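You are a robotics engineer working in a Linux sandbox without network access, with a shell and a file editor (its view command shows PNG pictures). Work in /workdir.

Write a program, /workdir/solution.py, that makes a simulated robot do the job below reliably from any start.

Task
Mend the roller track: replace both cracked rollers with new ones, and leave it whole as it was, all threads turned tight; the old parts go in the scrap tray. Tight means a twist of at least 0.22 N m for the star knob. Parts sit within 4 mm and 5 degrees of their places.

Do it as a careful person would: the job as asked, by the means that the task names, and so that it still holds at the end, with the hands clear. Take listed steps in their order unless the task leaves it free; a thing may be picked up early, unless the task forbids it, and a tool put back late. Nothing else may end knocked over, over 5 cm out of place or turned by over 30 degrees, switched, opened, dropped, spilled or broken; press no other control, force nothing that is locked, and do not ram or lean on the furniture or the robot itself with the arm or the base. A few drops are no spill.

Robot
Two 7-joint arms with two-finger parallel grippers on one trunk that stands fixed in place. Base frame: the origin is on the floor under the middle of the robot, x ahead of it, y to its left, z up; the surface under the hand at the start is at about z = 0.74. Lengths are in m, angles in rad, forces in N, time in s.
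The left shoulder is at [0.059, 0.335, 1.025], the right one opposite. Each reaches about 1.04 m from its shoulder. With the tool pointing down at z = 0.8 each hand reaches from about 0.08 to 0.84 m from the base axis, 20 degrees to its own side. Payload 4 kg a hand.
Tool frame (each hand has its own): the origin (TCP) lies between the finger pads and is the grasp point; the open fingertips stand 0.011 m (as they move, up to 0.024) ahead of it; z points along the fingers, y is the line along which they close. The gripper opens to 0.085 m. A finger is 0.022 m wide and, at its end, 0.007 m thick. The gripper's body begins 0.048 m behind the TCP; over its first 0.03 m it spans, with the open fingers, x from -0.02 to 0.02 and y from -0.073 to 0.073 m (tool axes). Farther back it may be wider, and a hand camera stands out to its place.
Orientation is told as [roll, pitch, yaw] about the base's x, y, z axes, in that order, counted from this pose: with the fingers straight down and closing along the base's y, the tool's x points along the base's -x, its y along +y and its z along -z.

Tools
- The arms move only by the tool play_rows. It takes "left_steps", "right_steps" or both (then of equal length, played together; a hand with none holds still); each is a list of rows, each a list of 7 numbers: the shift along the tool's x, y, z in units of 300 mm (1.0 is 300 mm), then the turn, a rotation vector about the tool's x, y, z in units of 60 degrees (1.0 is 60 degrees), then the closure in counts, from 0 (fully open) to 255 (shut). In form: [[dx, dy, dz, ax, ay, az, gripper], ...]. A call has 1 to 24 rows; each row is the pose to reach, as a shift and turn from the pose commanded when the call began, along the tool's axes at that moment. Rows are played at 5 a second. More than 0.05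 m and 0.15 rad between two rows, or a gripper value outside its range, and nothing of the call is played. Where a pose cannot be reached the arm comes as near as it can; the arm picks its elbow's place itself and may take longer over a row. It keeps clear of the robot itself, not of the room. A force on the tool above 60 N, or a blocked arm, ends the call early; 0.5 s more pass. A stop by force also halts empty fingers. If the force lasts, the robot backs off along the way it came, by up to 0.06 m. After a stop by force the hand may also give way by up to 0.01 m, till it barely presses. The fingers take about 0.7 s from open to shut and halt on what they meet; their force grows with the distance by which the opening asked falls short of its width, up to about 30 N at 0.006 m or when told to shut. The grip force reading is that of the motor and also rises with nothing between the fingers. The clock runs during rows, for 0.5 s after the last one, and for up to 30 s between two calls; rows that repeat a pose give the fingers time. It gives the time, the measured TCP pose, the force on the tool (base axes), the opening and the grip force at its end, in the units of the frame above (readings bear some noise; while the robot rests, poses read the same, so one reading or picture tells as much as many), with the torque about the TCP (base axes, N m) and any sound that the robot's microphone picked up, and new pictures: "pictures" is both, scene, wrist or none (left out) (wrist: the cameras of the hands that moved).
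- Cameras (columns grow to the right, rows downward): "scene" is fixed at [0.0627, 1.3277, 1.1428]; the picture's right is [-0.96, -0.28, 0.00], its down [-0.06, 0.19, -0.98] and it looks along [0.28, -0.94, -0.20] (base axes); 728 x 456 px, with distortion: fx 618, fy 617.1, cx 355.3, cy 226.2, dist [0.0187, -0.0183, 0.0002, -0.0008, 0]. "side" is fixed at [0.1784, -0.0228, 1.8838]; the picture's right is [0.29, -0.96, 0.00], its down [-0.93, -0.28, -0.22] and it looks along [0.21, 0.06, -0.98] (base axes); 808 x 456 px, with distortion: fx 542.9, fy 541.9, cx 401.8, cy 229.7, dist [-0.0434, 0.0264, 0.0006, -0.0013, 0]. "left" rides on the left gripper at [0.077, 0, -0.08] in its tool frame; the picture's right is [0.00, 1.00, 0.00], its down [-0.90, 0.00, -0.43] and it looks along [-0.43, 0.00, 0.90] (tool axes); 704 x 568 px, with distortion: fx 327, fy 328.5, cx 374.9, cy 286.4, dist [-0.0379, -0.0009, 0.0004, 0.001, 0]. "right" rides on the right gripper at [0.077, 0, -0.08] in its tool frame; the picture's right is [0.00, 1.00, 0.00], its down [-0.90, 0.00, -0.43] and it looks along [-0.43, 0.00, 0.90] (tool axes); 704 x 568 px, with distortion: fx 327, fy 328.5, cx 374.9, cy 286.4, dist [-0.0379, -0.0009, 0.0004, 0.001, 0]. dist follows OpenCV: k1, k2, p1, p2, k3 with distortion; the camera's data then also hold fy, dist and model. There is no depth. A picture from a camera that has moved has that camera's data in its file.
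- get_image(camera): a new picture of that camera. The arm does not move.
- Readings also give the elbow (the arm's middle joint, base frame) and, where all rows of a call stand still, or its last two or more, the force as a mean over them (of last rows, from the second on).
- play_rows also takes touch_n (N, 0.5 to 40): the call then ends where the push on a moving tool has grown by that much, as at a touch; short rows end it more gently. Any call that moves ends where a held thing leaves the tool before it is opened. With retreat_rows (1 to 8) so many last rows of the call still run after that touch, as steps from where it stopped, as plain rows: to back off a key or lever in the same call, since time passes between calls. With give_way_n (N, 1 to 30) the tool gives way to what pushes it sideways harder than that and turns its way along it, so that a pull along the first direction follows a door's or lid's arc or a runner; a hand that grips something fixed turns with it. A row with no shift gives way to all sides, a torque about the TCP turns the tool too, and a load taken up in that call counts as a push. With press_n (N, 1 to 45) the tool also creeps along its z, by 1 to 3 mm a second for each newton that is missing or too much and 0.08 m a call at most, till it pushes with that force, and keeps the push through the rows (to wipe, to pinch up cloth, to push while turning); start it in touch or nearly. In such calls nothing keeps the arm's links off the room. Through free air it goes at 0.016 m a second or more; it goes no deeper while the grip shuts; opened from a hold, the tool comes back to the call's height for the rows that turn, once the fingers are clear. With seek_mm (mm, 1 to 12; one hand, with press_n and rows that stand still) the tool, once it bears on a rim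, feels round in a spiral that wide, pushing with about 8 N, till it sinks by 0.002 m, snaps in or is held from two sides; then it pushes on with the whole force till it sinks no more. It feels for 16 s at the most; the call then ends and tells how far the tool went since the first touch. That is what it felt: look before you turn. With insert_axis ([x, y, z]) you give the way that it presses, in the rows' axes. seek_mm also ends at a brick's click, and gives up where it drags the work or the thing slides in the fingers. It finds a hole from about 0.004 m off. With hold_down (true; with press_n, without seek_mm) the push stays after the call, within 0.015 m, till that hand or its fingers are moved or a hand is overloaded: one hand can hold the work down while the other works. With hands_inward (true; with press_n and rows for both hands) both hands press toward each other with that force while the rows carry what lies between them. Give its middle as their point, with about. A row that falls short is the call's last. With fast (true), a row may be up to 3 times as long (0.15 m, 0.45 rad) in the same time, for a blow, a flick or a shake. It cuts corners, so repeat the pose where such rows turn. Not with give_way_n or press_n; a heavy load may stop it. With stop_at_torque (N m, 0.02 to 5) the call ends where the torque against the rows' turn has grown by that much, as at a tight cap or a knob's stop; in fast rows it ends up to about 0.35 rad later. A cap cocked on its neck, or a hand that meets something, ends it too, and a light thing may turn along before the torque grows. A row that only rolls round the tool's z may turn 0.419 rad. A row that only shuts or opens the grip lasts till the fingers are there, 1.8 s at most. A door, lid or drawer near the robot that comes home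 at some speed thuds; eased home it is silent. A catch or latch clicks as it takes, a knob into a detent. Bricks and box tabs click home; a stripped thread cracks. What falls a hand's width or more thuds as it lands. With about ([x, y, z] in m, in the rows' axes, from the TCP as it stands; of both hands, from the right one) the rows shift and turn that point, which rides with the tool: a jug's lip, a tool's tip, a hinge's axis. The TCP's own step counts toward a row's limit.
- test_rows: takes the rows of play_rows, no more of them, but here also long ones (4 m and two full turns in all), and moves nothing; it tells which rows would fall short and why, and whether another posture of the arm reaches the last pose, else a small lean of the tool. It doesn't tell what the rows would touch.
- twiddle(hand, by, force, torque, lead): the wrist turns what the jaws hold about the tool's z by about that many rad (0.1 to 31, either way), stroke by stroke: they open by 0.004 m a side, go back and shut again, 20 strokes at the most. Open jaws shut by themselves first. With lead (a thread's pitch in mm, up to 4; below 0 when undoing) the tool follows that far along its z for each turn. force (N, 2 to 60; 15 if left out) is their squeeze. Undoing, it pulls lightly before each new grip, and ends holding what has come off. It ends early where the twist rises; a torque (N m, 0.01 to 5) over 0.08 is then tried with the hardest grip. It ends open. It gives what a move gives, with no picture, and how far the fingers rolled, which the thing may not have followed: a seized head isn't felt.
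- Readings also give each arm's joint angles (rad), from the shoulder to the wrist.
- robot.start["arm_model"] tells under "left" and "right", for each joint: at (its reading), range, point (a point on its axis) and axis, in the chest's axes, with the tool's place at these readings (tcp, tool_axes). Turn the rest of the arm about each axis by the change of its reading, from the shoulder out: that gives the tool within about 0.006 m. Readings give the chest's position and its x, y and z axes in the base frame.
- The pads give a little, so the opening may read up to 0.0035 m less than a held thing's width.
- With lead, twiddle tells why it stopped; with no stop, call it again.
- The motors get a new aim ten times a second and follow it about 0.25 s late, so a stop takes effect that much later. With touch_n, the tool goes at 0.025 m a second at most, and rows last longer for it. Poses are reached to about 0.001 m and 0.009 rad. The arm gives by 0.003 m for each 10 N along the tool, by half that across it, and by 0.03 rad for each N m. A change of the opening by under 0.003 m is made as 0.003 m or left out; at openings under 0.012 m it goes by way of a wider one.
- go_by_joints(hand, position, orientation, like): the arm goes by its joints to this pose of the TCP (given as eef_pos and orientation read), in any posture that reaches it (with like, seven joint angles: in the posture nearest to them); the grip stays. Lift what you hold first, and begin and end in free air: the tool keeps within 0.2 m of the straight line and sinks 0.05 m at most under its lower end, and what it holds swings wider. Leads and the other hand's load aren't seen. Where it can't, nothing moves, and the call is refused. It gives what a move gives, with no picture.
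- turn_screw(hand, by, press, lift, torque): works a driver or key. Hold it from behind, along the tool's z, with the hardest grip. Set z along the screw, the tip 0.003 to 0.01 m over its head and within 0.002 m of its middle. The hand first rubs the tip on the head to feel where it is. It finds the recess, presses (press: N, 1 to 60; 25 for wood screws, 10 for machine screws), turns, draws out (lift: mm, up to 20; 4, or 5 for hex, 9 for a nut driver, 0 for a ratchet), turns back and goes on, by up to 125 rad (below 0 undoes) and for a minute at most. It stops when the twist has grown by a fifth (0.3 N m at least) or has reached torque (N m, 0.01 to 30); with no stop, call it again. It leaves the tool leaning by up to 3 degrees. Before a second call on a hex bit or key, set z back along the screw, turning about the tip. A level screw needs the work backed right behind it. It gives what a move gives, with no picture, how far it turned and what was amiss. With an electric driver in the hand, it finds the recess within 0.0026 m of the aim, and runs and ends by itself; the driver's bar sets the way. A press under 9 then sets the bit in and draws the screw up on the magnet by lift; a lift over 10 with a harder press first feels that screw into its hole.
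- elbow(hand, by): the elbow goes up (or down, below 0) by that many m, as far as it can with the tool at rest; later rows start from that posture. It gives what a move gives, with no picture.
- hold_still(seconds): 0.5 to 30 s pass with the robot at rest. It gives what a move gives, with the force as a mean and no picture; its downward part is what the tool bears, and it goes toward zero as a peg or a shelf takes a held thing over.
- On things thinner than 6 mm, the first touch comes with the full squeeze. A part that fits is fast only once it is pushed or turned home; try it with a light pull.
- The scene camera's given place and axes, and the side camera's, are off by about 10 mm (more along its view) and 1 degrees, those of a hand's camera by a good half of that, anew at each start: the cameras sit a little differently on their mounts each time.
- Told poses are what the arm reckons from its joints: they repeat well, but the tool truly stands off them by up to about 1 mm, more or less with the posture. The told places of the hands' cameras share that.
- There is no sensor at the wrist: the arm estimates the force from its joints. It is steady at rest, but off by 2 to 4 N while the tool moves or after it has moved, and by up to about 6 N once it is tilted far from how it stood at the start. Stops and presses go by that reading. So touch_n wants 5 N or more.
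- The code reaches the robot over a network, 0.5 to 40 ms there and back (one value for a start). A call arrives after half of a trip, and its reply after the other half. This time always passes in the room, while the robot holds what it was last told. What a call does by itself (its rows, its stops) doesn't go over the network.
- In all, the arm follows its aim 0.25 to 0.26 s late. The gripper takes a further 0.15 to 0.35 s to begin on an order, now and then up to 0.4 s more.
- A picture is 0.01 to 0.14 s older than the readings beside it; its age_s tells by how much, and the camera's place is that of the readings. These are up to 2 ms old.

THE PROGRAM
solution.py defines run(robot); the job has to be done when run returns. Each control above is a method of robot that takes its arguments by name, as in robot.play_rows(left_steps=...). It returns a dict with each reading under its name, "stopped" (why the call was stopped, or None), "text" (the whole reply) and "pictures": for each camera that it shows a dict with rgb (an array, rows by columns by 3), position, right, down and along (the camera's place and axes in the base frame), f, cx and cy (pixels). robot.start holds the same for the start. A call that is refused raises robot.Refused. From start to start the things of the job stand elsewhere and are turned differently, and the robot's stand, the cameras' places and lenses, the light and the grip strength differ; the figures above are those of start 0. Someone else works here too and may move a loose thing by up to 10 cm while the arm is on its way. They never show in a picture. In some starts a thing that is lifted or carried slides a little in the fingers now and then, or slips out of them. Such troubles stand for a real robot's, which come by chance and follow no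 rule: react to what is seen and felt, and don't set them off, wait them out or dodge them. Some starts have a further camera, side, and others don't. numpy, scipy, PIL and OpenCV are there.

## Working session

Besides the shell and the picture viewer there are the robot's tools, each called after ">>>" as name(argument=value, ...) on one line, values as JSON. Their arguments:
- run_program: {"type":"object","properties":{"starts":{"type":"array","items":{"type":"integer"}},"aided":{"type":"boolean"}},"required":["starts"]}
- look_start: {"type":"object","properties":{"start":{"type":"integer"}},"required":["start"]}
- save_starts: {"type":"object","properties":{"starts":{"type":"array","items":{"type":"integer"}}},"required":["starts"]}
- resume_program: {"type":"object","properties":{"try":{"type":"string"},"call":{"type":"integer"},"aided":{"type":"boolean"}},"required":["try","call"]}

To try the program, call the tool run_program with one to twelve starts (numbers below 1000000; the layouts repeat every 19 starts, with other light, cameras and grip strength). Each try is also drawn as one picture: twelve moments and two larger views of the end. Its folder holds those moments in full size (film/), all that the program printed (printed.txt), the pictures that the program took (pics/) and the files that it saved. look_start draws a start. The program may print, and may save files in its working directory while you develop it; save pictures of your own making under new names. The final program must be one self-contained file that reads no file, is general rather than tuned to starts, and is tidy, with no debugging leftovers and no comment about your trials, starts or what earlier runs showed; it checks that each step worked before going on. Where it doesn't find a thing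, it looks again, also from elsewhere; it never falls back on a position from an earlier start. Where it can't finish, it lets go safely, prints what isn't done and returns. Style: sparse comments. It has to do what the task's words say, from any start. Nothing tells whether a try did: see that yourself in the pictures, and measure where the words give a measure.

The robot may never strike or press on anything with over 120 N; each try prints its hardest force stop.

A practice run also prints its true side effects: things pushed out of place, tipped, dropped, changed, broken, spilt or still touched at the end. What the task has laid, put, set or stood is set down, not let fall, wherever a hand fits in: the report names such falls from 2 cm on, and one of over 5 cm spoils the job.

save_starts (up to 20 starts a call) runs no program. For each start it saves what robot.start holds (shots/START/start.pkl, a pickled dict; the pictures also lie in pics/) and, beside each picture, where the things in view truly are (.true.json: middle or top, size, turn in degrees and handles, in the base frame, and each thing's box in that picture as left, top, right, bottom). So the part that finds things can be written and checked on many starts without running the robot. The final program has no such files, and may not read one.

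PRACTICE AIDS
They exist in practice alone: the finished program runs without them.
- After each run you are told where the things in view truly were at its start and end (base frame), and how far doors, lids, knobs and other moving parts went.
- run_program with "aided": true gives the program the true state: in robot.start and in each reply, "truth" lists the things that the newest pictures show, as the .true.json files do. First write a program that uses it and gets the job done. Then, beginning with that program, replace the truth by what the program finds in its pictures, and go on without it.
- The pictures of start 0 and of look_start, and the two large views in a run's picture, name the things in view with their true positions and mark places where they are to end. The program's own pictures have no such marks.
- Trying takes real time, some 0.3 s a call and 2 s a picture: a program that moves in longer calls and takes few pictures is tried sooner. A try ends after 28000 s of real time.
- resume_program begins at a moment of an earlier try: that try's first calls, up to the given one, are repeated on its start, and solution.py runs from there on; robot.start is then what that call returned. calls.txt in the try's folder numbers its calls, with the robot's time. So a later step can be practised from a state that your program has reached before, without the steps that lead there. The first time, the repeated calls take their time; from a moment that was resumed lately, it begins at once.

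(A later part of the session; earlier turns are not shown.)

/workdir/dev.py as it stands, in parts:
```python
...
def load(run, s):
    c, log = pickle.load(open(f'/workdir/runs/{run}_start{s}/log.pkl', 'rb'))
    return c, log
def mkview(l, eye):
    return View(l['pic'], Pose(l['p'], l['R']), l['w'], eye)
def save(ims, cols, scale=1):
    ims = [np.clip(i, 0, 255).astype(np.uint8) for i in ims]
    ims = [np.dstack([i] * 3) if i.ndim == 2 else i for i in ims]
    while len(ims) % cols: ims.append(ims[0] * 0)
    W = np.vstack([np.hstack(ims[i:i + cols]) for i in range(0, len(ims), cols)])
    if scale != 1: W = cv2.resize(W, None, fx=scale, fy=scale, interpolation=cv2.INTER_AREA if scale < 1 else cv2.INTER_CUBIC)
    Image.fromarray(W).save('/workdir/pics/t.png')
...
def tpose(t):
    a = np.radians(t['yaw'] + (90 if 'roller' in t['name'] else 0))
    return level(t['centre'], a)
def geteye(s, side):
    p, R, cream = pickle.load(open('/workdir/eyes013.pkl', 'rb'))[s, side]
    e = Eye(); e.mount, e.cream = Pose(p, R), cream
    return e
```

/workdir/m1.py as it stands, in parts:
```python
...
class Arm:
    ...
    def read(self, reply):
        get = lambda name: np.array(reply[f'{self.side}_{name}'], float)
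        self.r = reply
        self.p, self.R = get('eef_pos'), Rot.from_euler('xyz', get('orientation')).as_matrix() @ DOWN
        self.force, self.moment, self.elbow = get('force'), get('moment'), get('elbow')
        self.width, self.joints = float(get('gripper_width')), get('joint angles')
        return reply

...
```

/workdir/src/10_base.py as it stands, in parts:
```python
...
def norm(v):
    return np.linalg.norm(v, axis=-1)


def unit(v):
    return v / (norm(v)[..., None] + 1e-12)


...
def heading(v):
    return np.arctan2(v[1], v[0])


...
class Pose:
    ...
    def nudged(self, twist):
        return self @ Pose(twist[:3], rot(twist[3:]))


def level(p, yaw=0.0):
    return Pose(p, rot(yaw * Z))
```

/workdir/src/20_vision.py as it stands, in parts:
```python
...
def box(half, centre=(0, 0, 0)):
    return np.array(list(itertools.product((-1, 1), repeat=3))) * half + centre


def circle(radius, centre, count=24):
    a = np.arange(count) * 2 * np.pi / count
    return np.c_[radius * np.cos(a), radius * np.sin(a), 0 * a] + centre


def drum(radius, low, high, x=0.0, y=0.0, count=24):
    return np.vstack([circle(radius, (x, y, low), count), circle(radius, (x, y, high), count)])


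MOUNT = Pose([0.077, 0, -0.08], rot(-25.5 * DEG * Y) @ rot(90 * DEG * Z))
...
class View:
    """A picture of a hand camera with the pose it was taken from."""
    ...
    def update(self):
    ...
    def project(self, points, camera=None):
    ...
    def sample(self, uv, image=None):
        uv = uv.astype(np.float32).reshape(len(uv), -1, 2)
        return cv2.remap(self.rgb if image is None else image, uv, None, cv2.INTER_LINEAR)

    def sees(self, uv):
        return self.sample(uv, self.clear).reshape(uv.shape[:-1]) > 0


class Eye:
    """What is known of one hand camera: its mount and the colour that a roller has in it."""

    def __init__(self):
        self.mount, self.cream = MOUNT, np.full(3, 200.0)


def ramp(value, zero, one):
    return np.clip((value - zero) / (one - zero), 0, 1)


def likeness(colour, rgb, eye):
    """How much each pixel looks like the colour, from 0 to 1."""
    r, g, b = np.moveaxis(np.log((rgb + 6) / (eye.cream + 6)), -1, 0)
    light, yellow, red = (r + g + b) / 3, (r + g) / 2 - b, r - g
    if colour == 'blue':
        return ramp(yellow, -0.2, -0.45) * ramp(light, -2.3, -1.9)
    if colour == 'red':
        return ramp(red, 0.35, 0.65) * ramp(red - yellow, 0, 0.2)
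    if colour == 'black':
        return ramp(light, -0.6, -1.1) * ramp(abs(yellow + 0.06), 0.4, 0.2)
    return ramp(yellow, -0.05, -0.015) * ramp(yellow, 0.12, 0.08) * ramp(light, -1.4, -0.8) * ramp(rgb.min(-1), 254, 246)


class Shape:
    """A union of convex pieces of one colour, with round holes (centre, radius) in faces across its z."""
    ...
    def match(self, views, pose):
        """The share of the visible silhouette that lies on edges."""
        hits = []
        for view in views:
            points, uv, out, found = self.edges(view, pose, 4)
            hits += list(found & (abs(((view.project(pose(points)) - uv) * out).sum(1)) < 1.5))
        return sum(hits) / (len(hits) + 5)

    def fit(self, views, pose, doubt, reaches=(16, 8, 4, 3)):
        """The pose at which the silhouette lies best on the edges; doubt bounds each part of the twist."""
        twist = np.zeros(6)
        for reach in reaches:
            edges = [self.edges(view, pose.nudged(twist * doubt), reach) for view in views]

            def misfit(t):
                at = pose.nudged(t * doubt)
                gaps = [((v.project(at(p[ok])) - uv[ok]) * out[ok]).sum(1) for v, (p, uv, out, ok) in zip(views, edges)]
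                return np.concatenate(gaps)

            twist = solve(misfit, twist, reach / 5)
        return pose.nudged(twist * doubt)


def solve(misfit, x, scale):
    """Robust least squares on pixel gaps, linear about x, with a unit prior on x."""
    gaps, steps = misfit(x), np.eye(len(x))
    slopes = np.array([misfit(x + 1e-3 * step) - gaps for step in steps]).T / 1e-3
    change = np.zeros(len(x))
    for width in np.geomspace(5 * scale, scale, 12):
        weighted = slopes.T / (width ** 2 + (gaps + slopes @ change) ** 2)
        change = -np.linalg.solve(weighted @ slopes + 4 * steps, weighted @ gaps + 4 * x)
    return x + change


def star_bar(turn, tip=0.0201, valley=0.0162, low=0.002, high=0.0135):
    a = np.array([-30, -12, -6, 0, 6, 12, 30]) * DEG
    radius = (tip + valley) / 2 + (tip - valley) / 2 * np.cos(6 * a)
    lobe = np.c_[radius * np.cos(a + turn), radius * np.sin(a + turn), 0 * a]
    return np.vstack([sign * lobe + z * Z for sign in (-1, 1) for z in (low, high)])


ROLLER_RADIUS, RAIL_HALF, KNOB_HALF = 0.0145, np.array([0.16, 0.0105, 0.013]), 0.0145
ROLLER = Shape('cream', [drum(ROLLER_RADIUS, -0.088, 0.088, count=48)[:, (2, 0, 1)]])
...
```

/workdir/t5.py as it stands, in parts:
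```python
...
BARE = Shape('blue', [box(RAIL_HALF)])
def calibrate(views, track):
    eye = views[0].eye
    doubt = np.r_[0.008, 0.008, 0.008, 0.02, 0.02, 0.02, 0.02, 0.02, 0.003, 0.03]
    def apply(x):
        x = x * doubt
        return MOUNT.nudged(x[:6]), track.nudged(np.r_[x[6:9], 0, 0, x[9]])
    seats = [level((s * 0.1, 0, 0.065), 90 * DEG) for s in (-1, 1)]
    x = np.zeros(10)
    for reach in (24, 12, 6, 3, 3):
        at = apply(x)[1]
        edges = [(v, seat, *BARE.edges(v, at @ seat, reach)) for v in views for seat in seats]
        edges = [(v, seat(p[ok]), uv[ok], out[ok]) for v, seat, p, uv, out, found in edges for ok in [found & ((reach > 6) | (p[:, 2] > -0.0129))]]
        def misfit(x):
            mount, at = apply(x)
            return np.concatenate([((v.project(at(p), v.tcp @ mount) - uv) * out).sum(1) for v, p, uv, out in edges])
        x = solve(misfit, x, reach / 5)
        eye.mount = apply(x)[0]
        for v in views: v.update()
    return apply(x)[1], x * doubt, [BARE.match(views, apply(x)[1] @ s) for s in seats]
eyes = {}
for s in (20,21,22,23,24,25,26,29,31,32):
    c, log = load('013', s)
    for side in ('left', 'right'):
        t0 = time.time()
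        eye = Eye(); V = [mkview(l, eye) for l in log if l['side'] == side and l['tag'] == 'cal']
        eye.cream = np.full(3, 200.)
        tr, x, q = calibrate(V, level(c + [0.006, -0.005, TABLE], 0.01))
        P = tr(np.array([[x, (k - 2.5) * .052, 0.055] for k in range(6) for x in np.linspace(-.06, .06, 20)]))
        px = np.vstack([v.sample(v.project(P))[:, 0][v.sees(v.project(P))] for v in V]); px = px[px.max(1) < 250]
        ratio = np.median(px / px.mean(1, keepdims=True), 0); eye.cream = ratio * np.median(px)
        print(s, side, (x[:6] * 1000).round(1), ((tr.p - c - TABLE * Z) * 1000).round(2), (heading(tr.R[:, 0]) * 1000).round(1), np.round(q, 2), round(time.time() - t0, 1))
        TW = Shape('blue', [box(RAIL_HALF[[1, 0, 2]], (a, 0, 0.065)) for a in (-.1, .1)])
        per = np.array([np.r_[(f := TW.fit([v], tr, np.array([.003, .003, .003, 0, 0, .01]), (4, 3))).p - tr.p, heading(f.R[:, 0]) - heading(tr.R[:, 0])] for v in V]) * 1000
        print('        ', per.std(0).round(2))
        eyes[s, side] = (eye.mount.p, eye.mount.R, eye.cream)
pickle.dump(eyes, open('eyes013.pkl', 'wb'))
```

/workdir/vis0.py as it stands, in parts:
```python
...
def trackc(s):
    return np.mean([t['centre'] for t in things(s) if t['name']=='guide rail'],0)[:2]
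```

View /workdir/start0/pics/000_side.png

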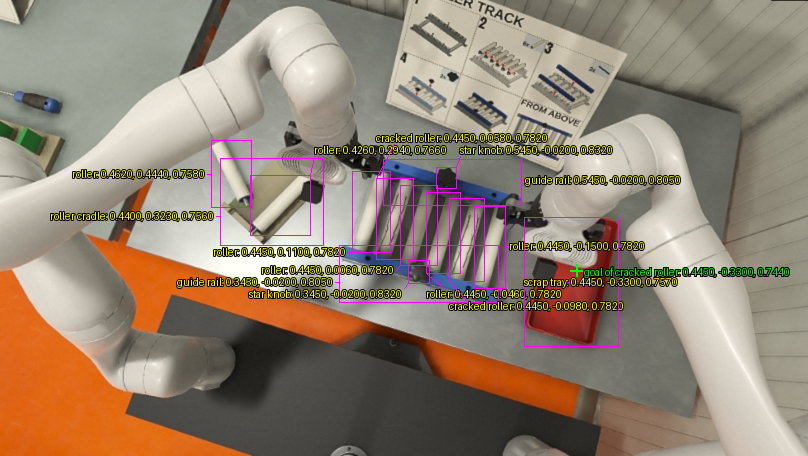

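View /workdir/start0/pics/000_scene.png

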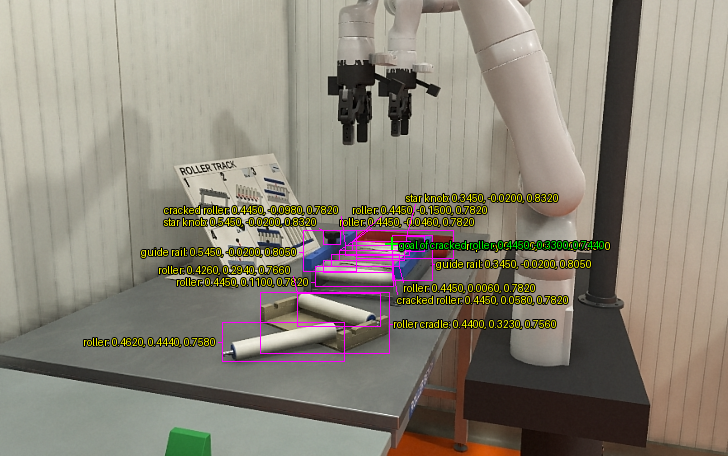

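```bash
cd /workdir; cat vis0.py; cat mont.py; cat ex8.py; cat t7.py; ls shots/0 shots/0/pics; cat > /tmp/q.py <<'E'
exec(open('/workdir/dev.py').read())
ims=[]
for s in range(0,19,2):
    st=pickle.load(open(f'/workdir/shots/{s}/start.pkl','rb'))
    if s==0: print(st.keys(), st['pictures'].keys(), st['pictures']['left'].keys())
    print(s, st['left_eef_pos'], st['right_eef_pos'], st['left_orientation'], list(st['pictures']))
    if s<12: ims += [st['pictures']['left']['rgb'], st['pictures']['right']['rgb']]
save(ims,4,0.5)
E
python3 /tmp/q.py
```

```text
import numpy as np, cv2, json, pickle, glob
from PIL import Image
def loadpic(f):
    d=json.load(open(f[:-4]+'.json'))
    d={k:(np.array(v) if isinstance(v,list) else v) for k,v in d.items()}
    d['rgb']=np.array(Image.open(f).convert('RGB')); return d
def project(pic,P):
    P=np.asarray(P,float)
    Rm=np.array([pic['right'],pic['down'],pic['along']])
    c=(P-pic['position'])@Rm.T
    z=np.maximum(c[...,2],1e-3)
    x,y=c[...,0]/z,c[...,1]/z
    k1,k2,p1,p2,k3=pic['dist']
    r2=np.minimum(x*x+y*y,4)
    g=1+r2*(k1+r2*(k2+r2*k3))
    return np.stack([pic['f']*(x*g+2*p1*x*y+p2*(r2+2*x*x))+pic['cx'],pic['fy']*(y*g+p1*(r2+2*y*y)+2*p2*x*y)+pic['cy']],-1)
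def ortho(pic,x0,x1,y0,y1,z,res):
    X,Y=np.meshgrid(np.arange(x1,x0,-res),np.arange(y1,y0,-res),indexing='ij')
    uv=project(pic,np.stack([X,Y,np.full_like(X,z)],-1)).astype(np.float32)
    return cv2.remap(pic['rgb'],uv[...,0],uv[...,1],cv2.INTER_CUBIC)
def things(s):
    th={}
    for f in glob.glob(f'/workdir/shots/{s}/pics/*.true.json'):
        for t in json.load(open(f))['things']:
            th[(t['name'],tuple(t.get('centre',t.get('top'))))]=t
    return list(th.values())
def trackc(s):
    return np.mean([t['centre'] for t in things(s) if t['name']=='guide rail'],0)[:2]
import sys
from PIL import Image, ImageDraw
def mont(files,out,cols=2,scale=1.0,crop=None):
    ims=[]
    for f in files:
        im=Image.open(f).convert('RGB')
        if crop: im=im.crop(crop)
        im=im.resize((int(im.width*scale),int(im.height*scale)),Image.LANCZOS)
        ImageDraw.Draw(im).text((3,3),f.split('/')[-1],fill=(255,255,0)); ims.append(im)
    w=max(i.width for i in ims);h=max(i.height for i in ims)
    W=Image.new('RGB',(w*cols,h*((len(ims)+cols-1)//cols)))
    for i,im in enumerate(ims): W.paste(im,(i%cols*w,i//cols*h))
    W.save(out)
if __name__=='__main__':
    a=sys.argv[1:]
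    crop=None
    if a[2]!='-': crop=tuple(map(int,a[2].split(',')))
    mont(a[3:],'/workdir/pics/t.png',int(a[0]),float(a[1]),crop)

def run(robot):
    import sys
    sys.stdout = open('log.txt', 'w', buffering=1)
    np.set_printoptions(suppress=True, linewidth=220)
    T0 = robot.start['truth']
    c = np.mean([t['centre'] for t in T0 if t['name'] == 'guide rail'], 0); c[2] = 0
    try:
        job(robot, c, T0)
    except Slipped as e:
        print('SLIPPED', e)
        for a in ('left', 'right'): robot.get_image(camera=a)
    finally:
        pickle.dump((c, LOG), open('log.pkl', 'wb'))
exec(open('/workdir/dev.py').read())
ims=[]
g=np.arange(-.012,.012,.0001); G=np.stack([*np.meshgrid(g,g,indexing='ij'),np.zeros((len(g),)*2)],-1)
c,log=load('013',26)
for sx in (-.1,.1):
  for sy in (-.104,.104):
    P=c+[sx,sy,0.817]
    V=[mkview(l,geteye(26,l['side'])) for l in log if l['tag'] in('cal','knob on')]
    v=min([v for v in V if v.sees(v.project(P)[None])[0]],key=lambda v:norm(v.camera.p-P)+2*norm((v.camera.p-P)[:2]))
    im=v.sample(v.project(G+P)); im[::50,::5]=255; im[::5,::50]=255; ims.append(im)
for s,i in ((26,5),(26,7),(29,5),(29,7)):
    c,log=load('013',s); l=[l for l in log if l['tag']=='pre guide rail'][i]; v=mkview(l,geteye(s,'right'))
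    t=min([t for t in l['truth'] if t['name']=='guide rail'],key=lambda t:norm(np.array(t['centre'])-l['p']))
    f=Shape('blue',[box(RAIL_HALF)]).fit([v],tpose(t),np.array([.005,.005,.0003,.001,.003,.03]))
    im=v.sample(v.project(f(G+[0.104*np.sign(f.R[:,0]@l['R'][:,0]),0,.012]))); im[::50,::5]=255; im[::5,::50]=255; ims.append(im)
save(ims,4,1.2)
for half in (0.087,0.088,0.089):
    R=Shape('cream',[drum(ROLLER_RADIUS,-half,half,count=48)[:,(2,0,1)]]); e=[]
    for s in (20,25,26,29,31):
        c,log=load('013',s)
        for l in log:
            if l['tag'] in('carried roller','lifted roller','lifted cracked roller','carried cracked roller'):
                v=mkview(l,geteye(s,l['side'])); t=min([t for t in l['truth'] if 'roller' in t['name']],key=lambda t:norm(np.array(t['centre'])-l['p']))
                f=R.fit([v],v.tcp+0.013*v.tcp.R[:,2],np.array([.005,.0005,.004,0,.05,.003]))
                e.append([*(v.tcp.R.T@(f.p-t['centre'])*1000),R.match([v],f),abs(f.R[2,0])/DEG-min(t['tilt'],180-t['tilt'],key=abs) if t['tilt']<8 else 0])
    e=np.array(e); print(half,e.mean(0),e.std(0),e.min(0),e.max(0))
shots/0:
pics
start.pkl

shots/0/pics:
000_left.json
000_left.png
000_left.true.json
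000_right.json
000_right.png
000_right.true.json
000_scene.json
000_scene.png
000_scene.true.json
000_side.json
000_side.png
000_side.true.json
dict_keys(['stopped', 'text', 'time_s', 'left_eef_pos', 'left_orientation', 'left_force', 'left_moment', 'left_gripper_width', 'left_grasp_force', 'left_joint angles', 'left_elbow', 'right_eef_pos', 'right_orientation', 'right_force', 'right_moment', 'right_gripper_width', 'right_grasp_force', 'right_joint angles', 'right_elbow', 'chest position', 'chest axes', 'pictures', 'arm_model']) dict_keys(['scene', 'right', 'left', 'side']) dict_keys(['position', 'right', 'down', 'along', 'f', 'cx', 'cy', 'fy', 'dist', 'model', 'age_s', 'rgb'])
0 [0.4356, 0.1468, 1.077] [0.4225, -0.1799, 1.0788] [0.0, 0.0, 0.0] ['scene', 'right', 'left', 'side']
2 [0.4794, 0.2565, 1.0943] [0.4268, -0.1707, 1.0755] [0.0, -0.002, 0.0] ['scene', 'right', 'left', 'side']
4 [0.4892, 0.2366, 1.0604] [0.5084, -0.1919, 1.0388] [0.0, 0.0, 0.0] ['scene', 'right', 'left', 'side']
6 [0.4182, 0.1907, 1.097] [0.4112, -0.2058, 1.1175] [0.0, 0.002, 0.0] ['scene', 'right', 'left', 'side']
8 [0.4823, 0.3845, 1.0627] [0.372, -0.0594, 1.1307] [0.0, -0.002, 0.0] ['scene', 'right', 'left', 'side']
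10 [0.4458, 0.3108, 1.0739] [0.4409, -0.1304, 1.0978] [-0.001, -0.002, 0.0] ['scene', 'right', 'left', 'side']
12 [0.4243, 0.3404, 1.1058] [0.4472, -0.11, 1.1127] [0.0, -0.005, 0.002] ['scene', 'right', 'left', 'side']
14 [0.5095, 0.4482, 1.0309] [0.4478, -0.1039, 1.0544] [0.0, 0.0, -0.002] ['scene', 'right', 'left', 'side']
16 [0.5049, 0.2018, 1.0255] [0.4375, -0.1422, 1.0483] [0.0, -0.002, 0.0] ['scene', 'right', 'left', 'side']
18 [0.4047, 0.2199, 1.1064] [0.4548, -0.0672, 1.0941] [0.002, 0.0, 0.002] ['scene', 'right', 'left', 'side']
```

View /workdir/pics/t.png

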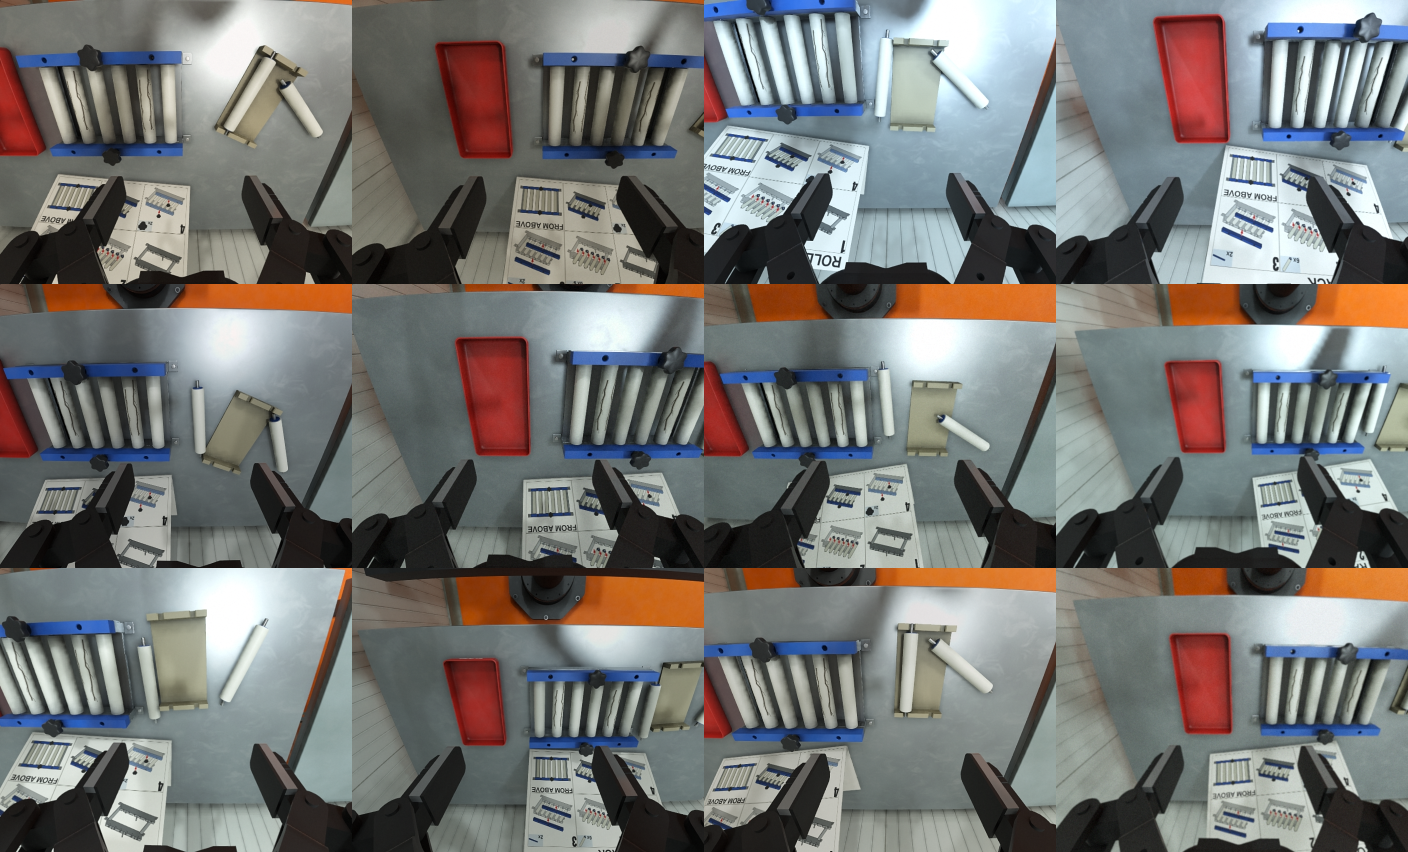

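```bash
cd /workdir; cat > /tmp/q.py <<'E'
exec(open('/workdir/dev.py').read())
for rad in (0.0145,0.015):
  for half in (0.087,0.088):
    R=Shape('cream',[drum(rad,-half,half,count=48)[:,(2,0,1)]]); e=[];e2=[]
    for s in (20,25,26,29,31):
        c,log=load('013',s)
        for l in log:
            if l['tag'] in('carried roller','lifted roller','lifted cracked roller','carried cracked roller'):
                v=mkview(l,geteye(s,l['side'])); t=min([t for t in l['truth'] if 'roller' in t['name']],key=lambda t:norm(np.array(t['centre'])-l['p']))
                f=R.fit([v],v.tcp+0.013*v.tcp.R[:,2],np.array([.005,.0005,.004,0,.05,.003]))
                e.append([*(v.tcp.R.T@(f.p-t['centre'])*1000),R.match([v],f)])
            if l['tag'] in('pre roller','pre cracked roller'):
                v=mkview(l,geteye(s,l['side'])); t=min([t for t in l['truth'] if t['name']==l['tag'][4:]],key=lambda t:norm(np.array(t['centre'])-l['p']))
                f=R.fit([v],tpose(t),np.array([.005,.005,.005,0,.05,.05]))
                e2.append([*(v.tcp.R.T@(f.p-t['centre'])*1000),R.match([v],f)])
    e=np.array(e);e2=np.array(e2); print(rad,half,e.mean(0),e.std(0),'|',e2.mean(0),e2.std(0))
# cradle colour
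for s in (20,21,22,23,24,25,26,29,31,32):
    c,log=load('013',s); l=[l for l in log if l['tag']=='spares'][0]; v=mkview(l,geteye(s,'left'))
    t=[t for t in l['truth'] if t['name']=='roller cradle'][0]
    P=level([*t['centre'][:2],.745],np.radians(t['yaw']))(np.array([[x,y,0] for x in np.linspace(-.05,.05,9) for y in np.linspace(-.05,.05,9)]))
    r,g,b=np.log((v.sample(v.project(P))[:,0]+6)/(v.eye.cream+6)).T
    print(s,np.percentile((r+g+b)/3,(20,50,80)),np.percentile((r+g)/2-b,(20,50,80)),np.percentile(r-g,(20,50,80)), t['yaw'],t['size'], [ (u['size'],u['yaw']) for u in log[0]['truth'] if u['name']=='scrap tray'])
ims=[]
for s in (20,21,22,23,24,25,26,29,31):
    c,log=load('013',s); l=[l for l in log if l['tag']=='spares'][0]; ims.append(l['pic']['rgb'][:460])
save(ims,3,0.7)
E
python3 /tmp/q.py
```

```text
0.0145 0.087 [ 0.28 -0.05 -3.37  0.9 ] [0.6  0.51 1.2  0.03] | [ 0.53 -0.2  -4.26  0.92] [0.62 0.69 1.25 0.03]
0.0145 0.088 [-0.72 -0.05 -3.37  0.91] [0.6  0.51 1.21 0.03] | [-0.4  -0.21 -3.76  0.92] [0.64 0.7  1.24 0.04]
0.015 0.087 [ 0.56 -0.13 -0.3   0.9 ] [0.56 0.48 1.16 0.04] | [ 0.45 -0.2  -0.1   0.93] [0.59 0.49 0.93 0.04]
0.015 0.088 [-0.44 -0.13 -0.26  0.91] [0.55 0.48 1.11 0.02] | [-0.4  -0.21  0.47  0.93] [0.6  0.5  0.96 0.04]
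20 [-0.18 -0.13  0.07] [0.01 0.09 0.1 ] [0.02 0.03 0.04] -91.0 [0.12, 0.212, 0.032] [([0.14, 0.27, 0.035], -90.0)]
21 [-0.73 -0.57 -0.36] [0.15 0.19 0.22] [0.05 0.06 0.07] -93.0 [0.12, 0.212, 0.032] [([0.14, 0.27, 0.035], -90.0)]
22 [-0.39 -0.24 -0.22] [0.12 0.13 0.15] [0.03 0.04 0.04] -90.0 [0.12, 0.212, 0.032] [([0.14, 0.27, 0.035], -90.0)]
23 [-0.28 -0.21 -0.16] [0.1  0.11 0.14] [0.02 0.03 0.03] -112.0 [0.12, 0.212, 0.032] [([0.14, 0.27, 0.035], -90.0)]
24 [-0.48 -0.29 -0.2 ] [0.02 0.11 0.12] [0.01 0.02 0.03] -66.0 [0.12, 0.212, 0.032] [([0.14, 0.27, 0.035], -90.0)]
25 [-0.45 -0.28 -0.23] [0.09 0.11 0.14] [0.02 0.03 0.04] -92.0 [0.12, 0.212, 0.032] [([0.14, 0.27, 0.035], -90.0)]
26 [-0.46 -0.2   0.07] [0.01 0.12 0.14] [0.   0.03 0.04] -108.0 [0.12, 0.212, 0.032] [([0.14, 0.27, 0.035], -90.0)]
29 [-0.91 -0.34 -0.25] [0.01 0.08 0.15] [-0.02  0.01  0.02] -92.0 [0.12, 0.212, 0.032] [([0.14, 0.27, 0.035], -90.0)]
31 [-0.66 -0.35 -0.21] [0.04 0.17 0.21] [0.   0.04 0.05] -78.0 [0.12, 0.212, 0.032] [([0.14, 0.27, 0.035], -90.0)]
32 [-0.3  -0.27  0.01] [0.01 0.15 0.16] [0.   0.03 0.04] -93.0 [0.12, 0.212, 0.032] [([0.14, 0.27, 0.035], -90.0)]
```

View /workdir/pics/t.png

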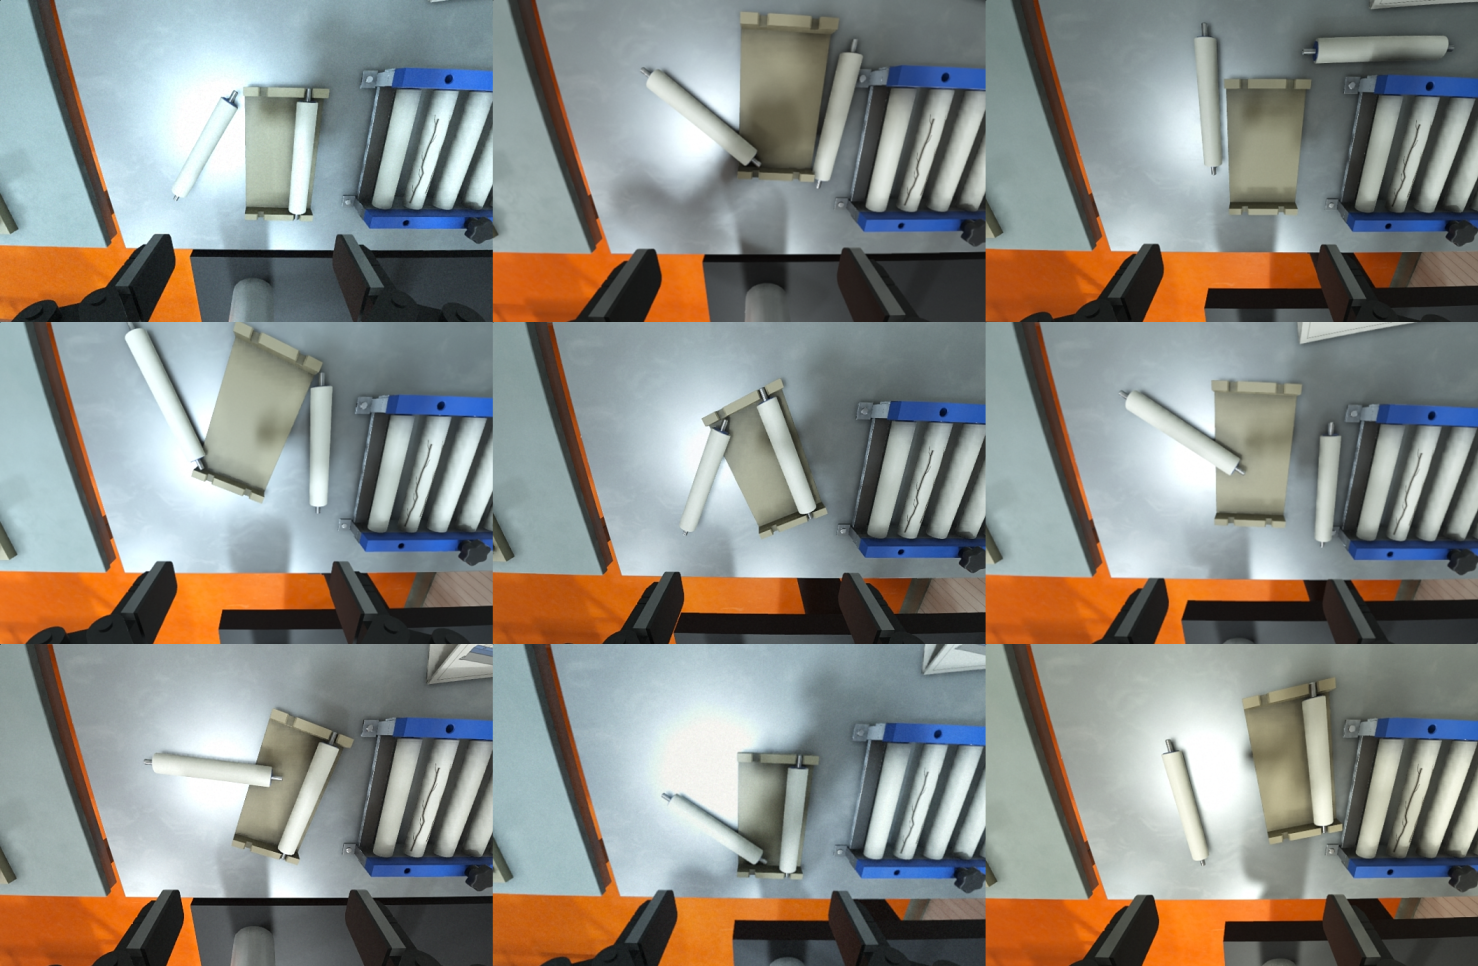

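```bash
cd /workdir; python3 - <<'E'
s=open('src/20_vision.py').read()
i=s.index("ROLLER_RADIUS, RAIL_HALF")
s=s[:i]+'''def tray_wall(half, z, corner=0.012):
    return np.vstack([circle(corner, c, 12) for c in box((half[0] - corner, half[1] - corner, 0), z * Z)[::2]])


ROLLER_RADIUS, RAIL_HALF, KNOB_HALF = 0.015, np.array([0.16, 0.0105, 0.013]), 0.0145
RAIL_HOLES = [(np.array([x, 0, z]), 0.0046) for x in (-0.104, 0, 0.104) for z in (-0.012, 0.012)]
RAIL_SEATS = [level((x, 0, 0.065), 90 * DEG) for x in (-0.1, 0.1)]
KNOB_SEATS = [level((x, 0, 0.0925)) for x in (-0.1, 0.1)]
ROLLER_SEATS = [level((0, (k - 2.5) * 0.052, 0.042)) for k in range(6)]
ROLLER = Shape('cream', [drum(ROLLER_RADIUS, -0.0875, 0.0875, count=48)[:, (2, 0, 1)]])
RAIL = Shape('blue', [box(RAIL_HALF)], RAIL_HOLES)
BOTH_RAILS = Shape('blue', [seat(box(RAIL_HALF)) for seat in RAIL_SEATS])
KNOB = Shape('black', [star_bar(k * 60 * DEG) for k in range(3)] + [drum(0.0095, -KNOB_HALF, 0.003)])
TRAY = Shape('red', [np.vstack([tray_wall((0.135, 0.07), 0.035), tray_wall((0.13, 0.065), 0)])])
CRADLE = Shape('khaki', [box((0.106, 0.056, 0.0025), 0.0025 * Z)] + [box((0.006, 0.06, 0.016), (x, 0, 0.016)) for x in (-0.1, 0.1)])
'''
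s=s.replace('''    if colour == 'black':''','''    if colour == 'khaki':
        return ramp(yellow, 0.05, 0.09) * ramp(red, 0.25, 0.15) * ramp(light, -1.6, -1.2)
    if colour == 'black':''')
s=s.replace('''def solve(misfit''','''    def search(self, views, centre, radius, known=(), count=3):
        """Level poses near the centre and at its height where the footprint has the colour and its border hasn't."""
        size = norm(np.vstack(self.pieces)[:, :2]).max()
        cell = 0.002 if size < 0.05 else 0.004
        half, cells = int(size / cell) + 5, int((radius + size) / cell)
        steps = np.arange(-cells, cells + 1) * cell
        grid = np.dstack([*np.meshgrid(steps, steps), np.zeros((len(steps),) * 2)]) + centre
        top = from_above(views, self.colour, grid + np.vstack(self.pieces)[:, 2].mean() * Z, known)
        best, yaws = np.full(top.shape, -9.0), np.zeros(top.shape)
        for yaw in np.arange(-90, 90, 180 if size < 0.05 else 3) * DEG:
            inside = np.zeros((2 * half + 1,) * 2, np.uint8)
            for piece in self.pieces:
                cv2.fillConvexPoly(inside, cv2.convexHull(np.int32(16 * (level(0 * Z, yaw)(piece)[:, :2] / cell + half))), 1, shift=4)
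            border = cv2.dilate(inside, np.ones((7, 7))) - inside
            score = cv2.filter2D(top, -1, inside / inside.sum() - 0.7 * border / border.sum(), borderType=cv2.BORDER_CONSTANT)
            best, yaws = np.maximum(best, score), np.where(score > best, yaw, yaws)
        best[norm(grid - centre) > radius] = -9
        found = []
        for _ in range(count):
            k = np.unravel_index(best.argmax(), best.shape)
            if best[k] > 0.25:
                found.append(level(grid[k], yaws[k]))
                best[norm(found[-1].inv(grid) / (max(size / 2, 0.025), 0.025, 1)) < 1] = -9
        return found

    def fill(self, views, pose):
        """How much of the shape has its colour, in the worst view that shows it."""
        fills = []
        for view in views:
            mask = view.cover([(self, pose)]) & (view.clear > 0)
            if mask.sum() > 100:
                fills.append(likeness(self.colour, view.rgb[mask], view.eye).mean())
        return np.mean(fills or [0])


def from_above(views, colour, grid, known):
    """How much the points of a grid look like the colour, from -1 to 1; 0 where they are hidden."""
    total, count = 0, 0
    for view in views:
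        uv = view.project(grid)
        seen = view.sample(uv, view.clear * ~view.cover(known)) > 0
        total, count = total + seen * (2 * likeness(colour, view.sample(uv), view.eye) - 1), count + seen
    return np.float32(total / np.maximum(count, 1))


def solve(misfit''').replace('''        return pose.nudged(twist * doubt)


    def search''','''        return pose.nudged(twist * doubt)

    def search''')
s=s.replace('''    def sees(self, uv):
        return self.sample(uv, self.clear).reshape(uv.shape[:-1]) > 0
''','''    def sees(self, uv):
        return self.sample(uv, self.clear).reshape(uv.shape[:-1]) > 0

    def cover(self, things):
        """The pixels that shapes at their poses cover."""
        mask = np.zeros_like(self.clear)
        for shape, pose in things:
            for piece in shape.pieces:
                cv2.fillConvexPoly(mask, cv2.convexHull(self.project(pose(piece)).round().astype(np.int32)), 1)
        return mask > 0
''')
s+='''

def calibrate(views, track):
    """Fits the camera's mount and the track's pose together to the seated rails; returns the track's pose."""
    eye, x = views[0].eye, np.zeros(10)
    doubt = np.array([0.008, 0.008, 0.008, 0.02, 0.02, 0.02, 0.02, 0.02, 0.003, 0.03])

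    def poses(x):
        x = x * doubt
        return MOUNT.nudged(x[:6]), track.nudged(np.r_[x[6:9], 0, 0, x[9]])

    def misfit(x):
        mount, at = poses(x)
        return np.concatenate([((view.project(at(p), view.tcp @ mount) - uv) * out).sum(1) for view, p, uv, out in edges])

    for reach in (24, 12, 6, 3, 3):
        edges = []
        for view, seat in itertools.product(views, RAIL_SEATS):
            p, uv, out, ok = RAIL.edges(view, poses(x)[1] @ seat, reach)
            ok &= (reach > 6) | (p[:, 2] > -0.0129)
            edges.append((view, seat(p[ok]), uv[ok], out[ok]))
        x = solve(misfit, x, reach / 5)
        eye.mount, at = poses(x)
        for view in views:
            view.update()
    tops = at(np.array([seat((x, 0, 0.013)) for seat in ROLLER_SEATS for x in np.linspace(-0.06, 0.06, 20)]))
    pixels = np.vstack([view.sample(uv)[view.sees(uv), 0] for view in views for uv in [view.project(tops)]])
    pixels = pixels[pixels.max(1) < 250] + 1
    if len(pixels):
        eye.cream = np.median(pixels / pixels.mean(1, keepdims=True), 0) * np.median(pixels)
    return at


def crack_score(views, pose):
    """How dark the darkest thin line along a roller's upper side is, against the surface beside it."""
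    along, a = np.meshgrid(np.linspace(-0.06, 0.06, 61), np.linspace(-55, 55, 56) * DEG)
    normals = np.dstack([0 * a, np.sin(a), np.cos(a)])
    points = pose(ROLLER_RADIUS * normals + along[..., None] * X)
    scores = []
    for view in views:
        uv = view.project(points)
        seen = view.sees(uv) & ((unit(view.camera.p - points) * (normals @ pose.R.T)).sum(-1) > 0.5)
        grey = np.log(view.sample(uv).mean(-1) + 6)
        dark = cv2.morphologyEx(grey, cv2.MORPH_BLACKHAT, np.ones((13, 1))) * seen
        if seen.mean() > 0.6:
            scores.append(np.median(dark.max(0)))
    return np.median(scores or [0])
'''
open('src/20_vision.py','w').write(s)
E
cat > t8.py <<'E'
exec(open('/workdir/dev.py').read())
from vis0 import trackc
DOWN=np.diag([-1.,1,-1])
for s in range(19):
    st=pickle.load(open(f'/workdir/shots/{s}/start.pkl','rb')); t0=time.time()
    V=[View(st['pictures'][a],Pose(st[a+'_eef_pos'],Rotation.from_euler('xyz',st[a+'_orientation']).as_matrix()@DOWN),0.085,Eye()) for a in('left','right')]
    f=BOTH_RAILS.search(V,np.array([.5,0,TABLE]),.35,count=1)[0]
    out=[]
    for v in V:
        g=BOTH_RAILS.fit([v],f,np.array([.01,.01,.005,.01,.01,.03])); out.append(BOTH_RAILS.match([v],g))
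    print(s,(f.p[:2]-trackc(s))*1000,heading(f.R[:,0])/DEG,BOTH_RAILS.fill(V,f),np.round(out,2),round(time.time()-t0,1))
eyes={}
for s in (20,21,22,23,24,25,26,29,31,32):
    c, log = load('013', s)
    for side in ('left', 'right'):
        eye = Eye(); V = [mkview(l, eye) for l in log if l['side'] == side and l['tag'] == 'cal']
        tr=calibrate(V, level(c + [0.01, -0.008, TABLE], 0.03))
        print(s,side,((tr.p - c - TABLE * Z) * 1000).round(2), (heading(tr.R[:, 0]) * 1000).round(1),round(BOTH_RAILS.match(V,tr),2),np.array([crack_score(V,tr@k) for k in ROLLER_SEATS]),eye.cream)
        eyes[s, side] = (eye.mount.p, eye.mount.R, eye.cream)
pickle.dump(eyes, open('eyes013.pkl', 'wb'))
E
python3 t8.py
```

```text
0 [-5.  8.] 0.0 0.7146261692788081 [0.86 0.87] 0.3
1 [-7.  0.] 0.0 0.7453033999381516 [0.77 0.86] 0.3
2 [1. 2.] 0.0 0.7856283269887258 [0.81 0.79] 0.3
3 [-1.  2.] 0.0 0.7846111949451607 [0.88 0.86] 0.3
4 [3. 2.] 0.0 0.7987038197048462 [0.87 0.82] 0.3
5 [3. 6.] 0.0 0.813159845777927 [0.93 0.94] 0.3
6 [-3. -4.] 0.0 0.8434764433678472 [0.87 0.86] 0.3
7 [-7. -4.] 0.0 0.765191005825252 [0.8  0.84] 0.3
8 [-3. -8.] 0.0 0.8565742489107799 [0.8  0.86] 0.3
9 [-1.  0.] 0.0 0.8246688150861743 [0.76 0.89] 0.3
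10 [ 1. -4.] 0.0 0.8010625559246576 [0.86 0.88] 0.3
11 [-5.  4.] 0.0 0.7893853798330162 [0.83 0.89] 0.2
12 [1. 0.] 0.0 0.7796494235668223 [0.89 0.86] 0.2
13 [-3.  6.] 0.0 0.7530429614274383 [0.85 0.72] 0.2
14 [1. 4.] 0.0 0.8163888299645672 [0.92 0.82] 0.3
15 [-3. -6.] 0.0 0.8071689417344443 [0.87 0.82] 0.3
16 [-5.  2.] 0.0 0.7872645940245846 [0.93 0.93] 0.3
17 [-3.  0.] 0.0 0.6598266583315275 [0.74 0.88] 0.3
18 [-3.  2.] 0.0 0.842372518295337 [0.8  0.86] 0.3
20 left [-0.22 -0.09  0.77] -1.0 0.83 [0.07 0.95 0.06 0.13 1.02 0.14] [205.13 228.83 227.23]
20 right [-1.01  0.66 -0.91] 1.9 0.83 [0.06 0.55 0.09 0.13 0.59 0.12] [216.36 230.86 229.38]
21 left [-0.01 -0.86 -0.89] 2.1 0.84 [0.07 0.73 0.07 0.14 0.78 0.13] [186.87 193.1  185.54]
21 right [0.   0.29 0.31] -0.3 0.8 [0.08 0.82 0.11 0.13 0.83 0.14] [184.37 193.35 185.48]
22 left [-0.31  0.28 -0.44] -0.9 0.82 [0.09 0.97 0.08 0.14 1.06 0.14] [183.9  192.79 185.43]
22 right [-0.19 -0.84  0.1 ] 0.4 0.82 [0.1  0.72 0.12 0.14 0.7  0.13] [197.63 204.86 198.74]
23 left [-0.16  0.77  0.98] -0.3 0.82 [0.07 0.85 0.07 0.14 0.91 0.14] [206.12 220.51 220.22]
23 right [-0.03  0.32  0.27] 2.2 0.82 [0.09 0.66 0.11 0.14 0.7  0.13] [221.41 221.67 212.19]
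24 left [-0.07  0.47 -1.74] 0.6 0.82 [0.09 1.19 0.08 0.14 1.23 0.14] [210.58 221.58 216.56]
24 right [0.15 1.35 1.44] 4.0 0.82 [0.1  0.58 0.09 0.14 0.61 0.15] [193.4  204.19 198.77]
25 left [-0.43  0.71 -1.09] -2.4 0.82 [0.07 0.72 0.07 0.14 0.77 0.15] [211.29 219.66 213.07]
25 right [ 0.32  0.19 -2.08] 2.5 0.83 [0.08 0.7  0.1  0.15 0.72 0.14] [209.36 215.6  206.02]
26 left [-0.11  0.33 -0.66] -0.0 0.83 [0.08 1.05 0.06 0.14 1.32 0.13] [196.35 201.11 193.14]
26 right [-0.1   0.09  0.58] -0.2 0.8 [0.08 0.47 0.09 0.13 0.48 0.13] [202.09 208.56 204.07]
29 left [-0.08  0.05  0.22] 2.2 0.82 [0.07 0.67 0.06 0.13 0.7  0.13] [215.83 230.03 227.39]
29 right [0.08 0.15 0.04] -0.1 0.8 [0.08 0.69 0.1  0.14 0.7  0.12] [213.66 228.34 231.37]
31 left [-0.84  1.03 -0.25] -2.9 0.82 [0.08 0.93 0.07 0.15 1.07 0.14] [228.8  230.65 213.64]
31 right [0.56 0.75 0.45] 1.6 0.79 [0.07 1.28 0.1  0.13 1.25 0.12] [227.92 226.5  206.8 ]
32 left [-0.33  0.44 -0.17] 1.3 0.83 [0.07 1.15 0.07 0.14 1.32 0.14] [221.61 223.16 208.85]
32 right [-0.07  0.14 -0.22] 1.2 0.8 [0.07 0.59 0.1  0.14 0.6  0.12] [220.28 215.75 200.3 ]
```

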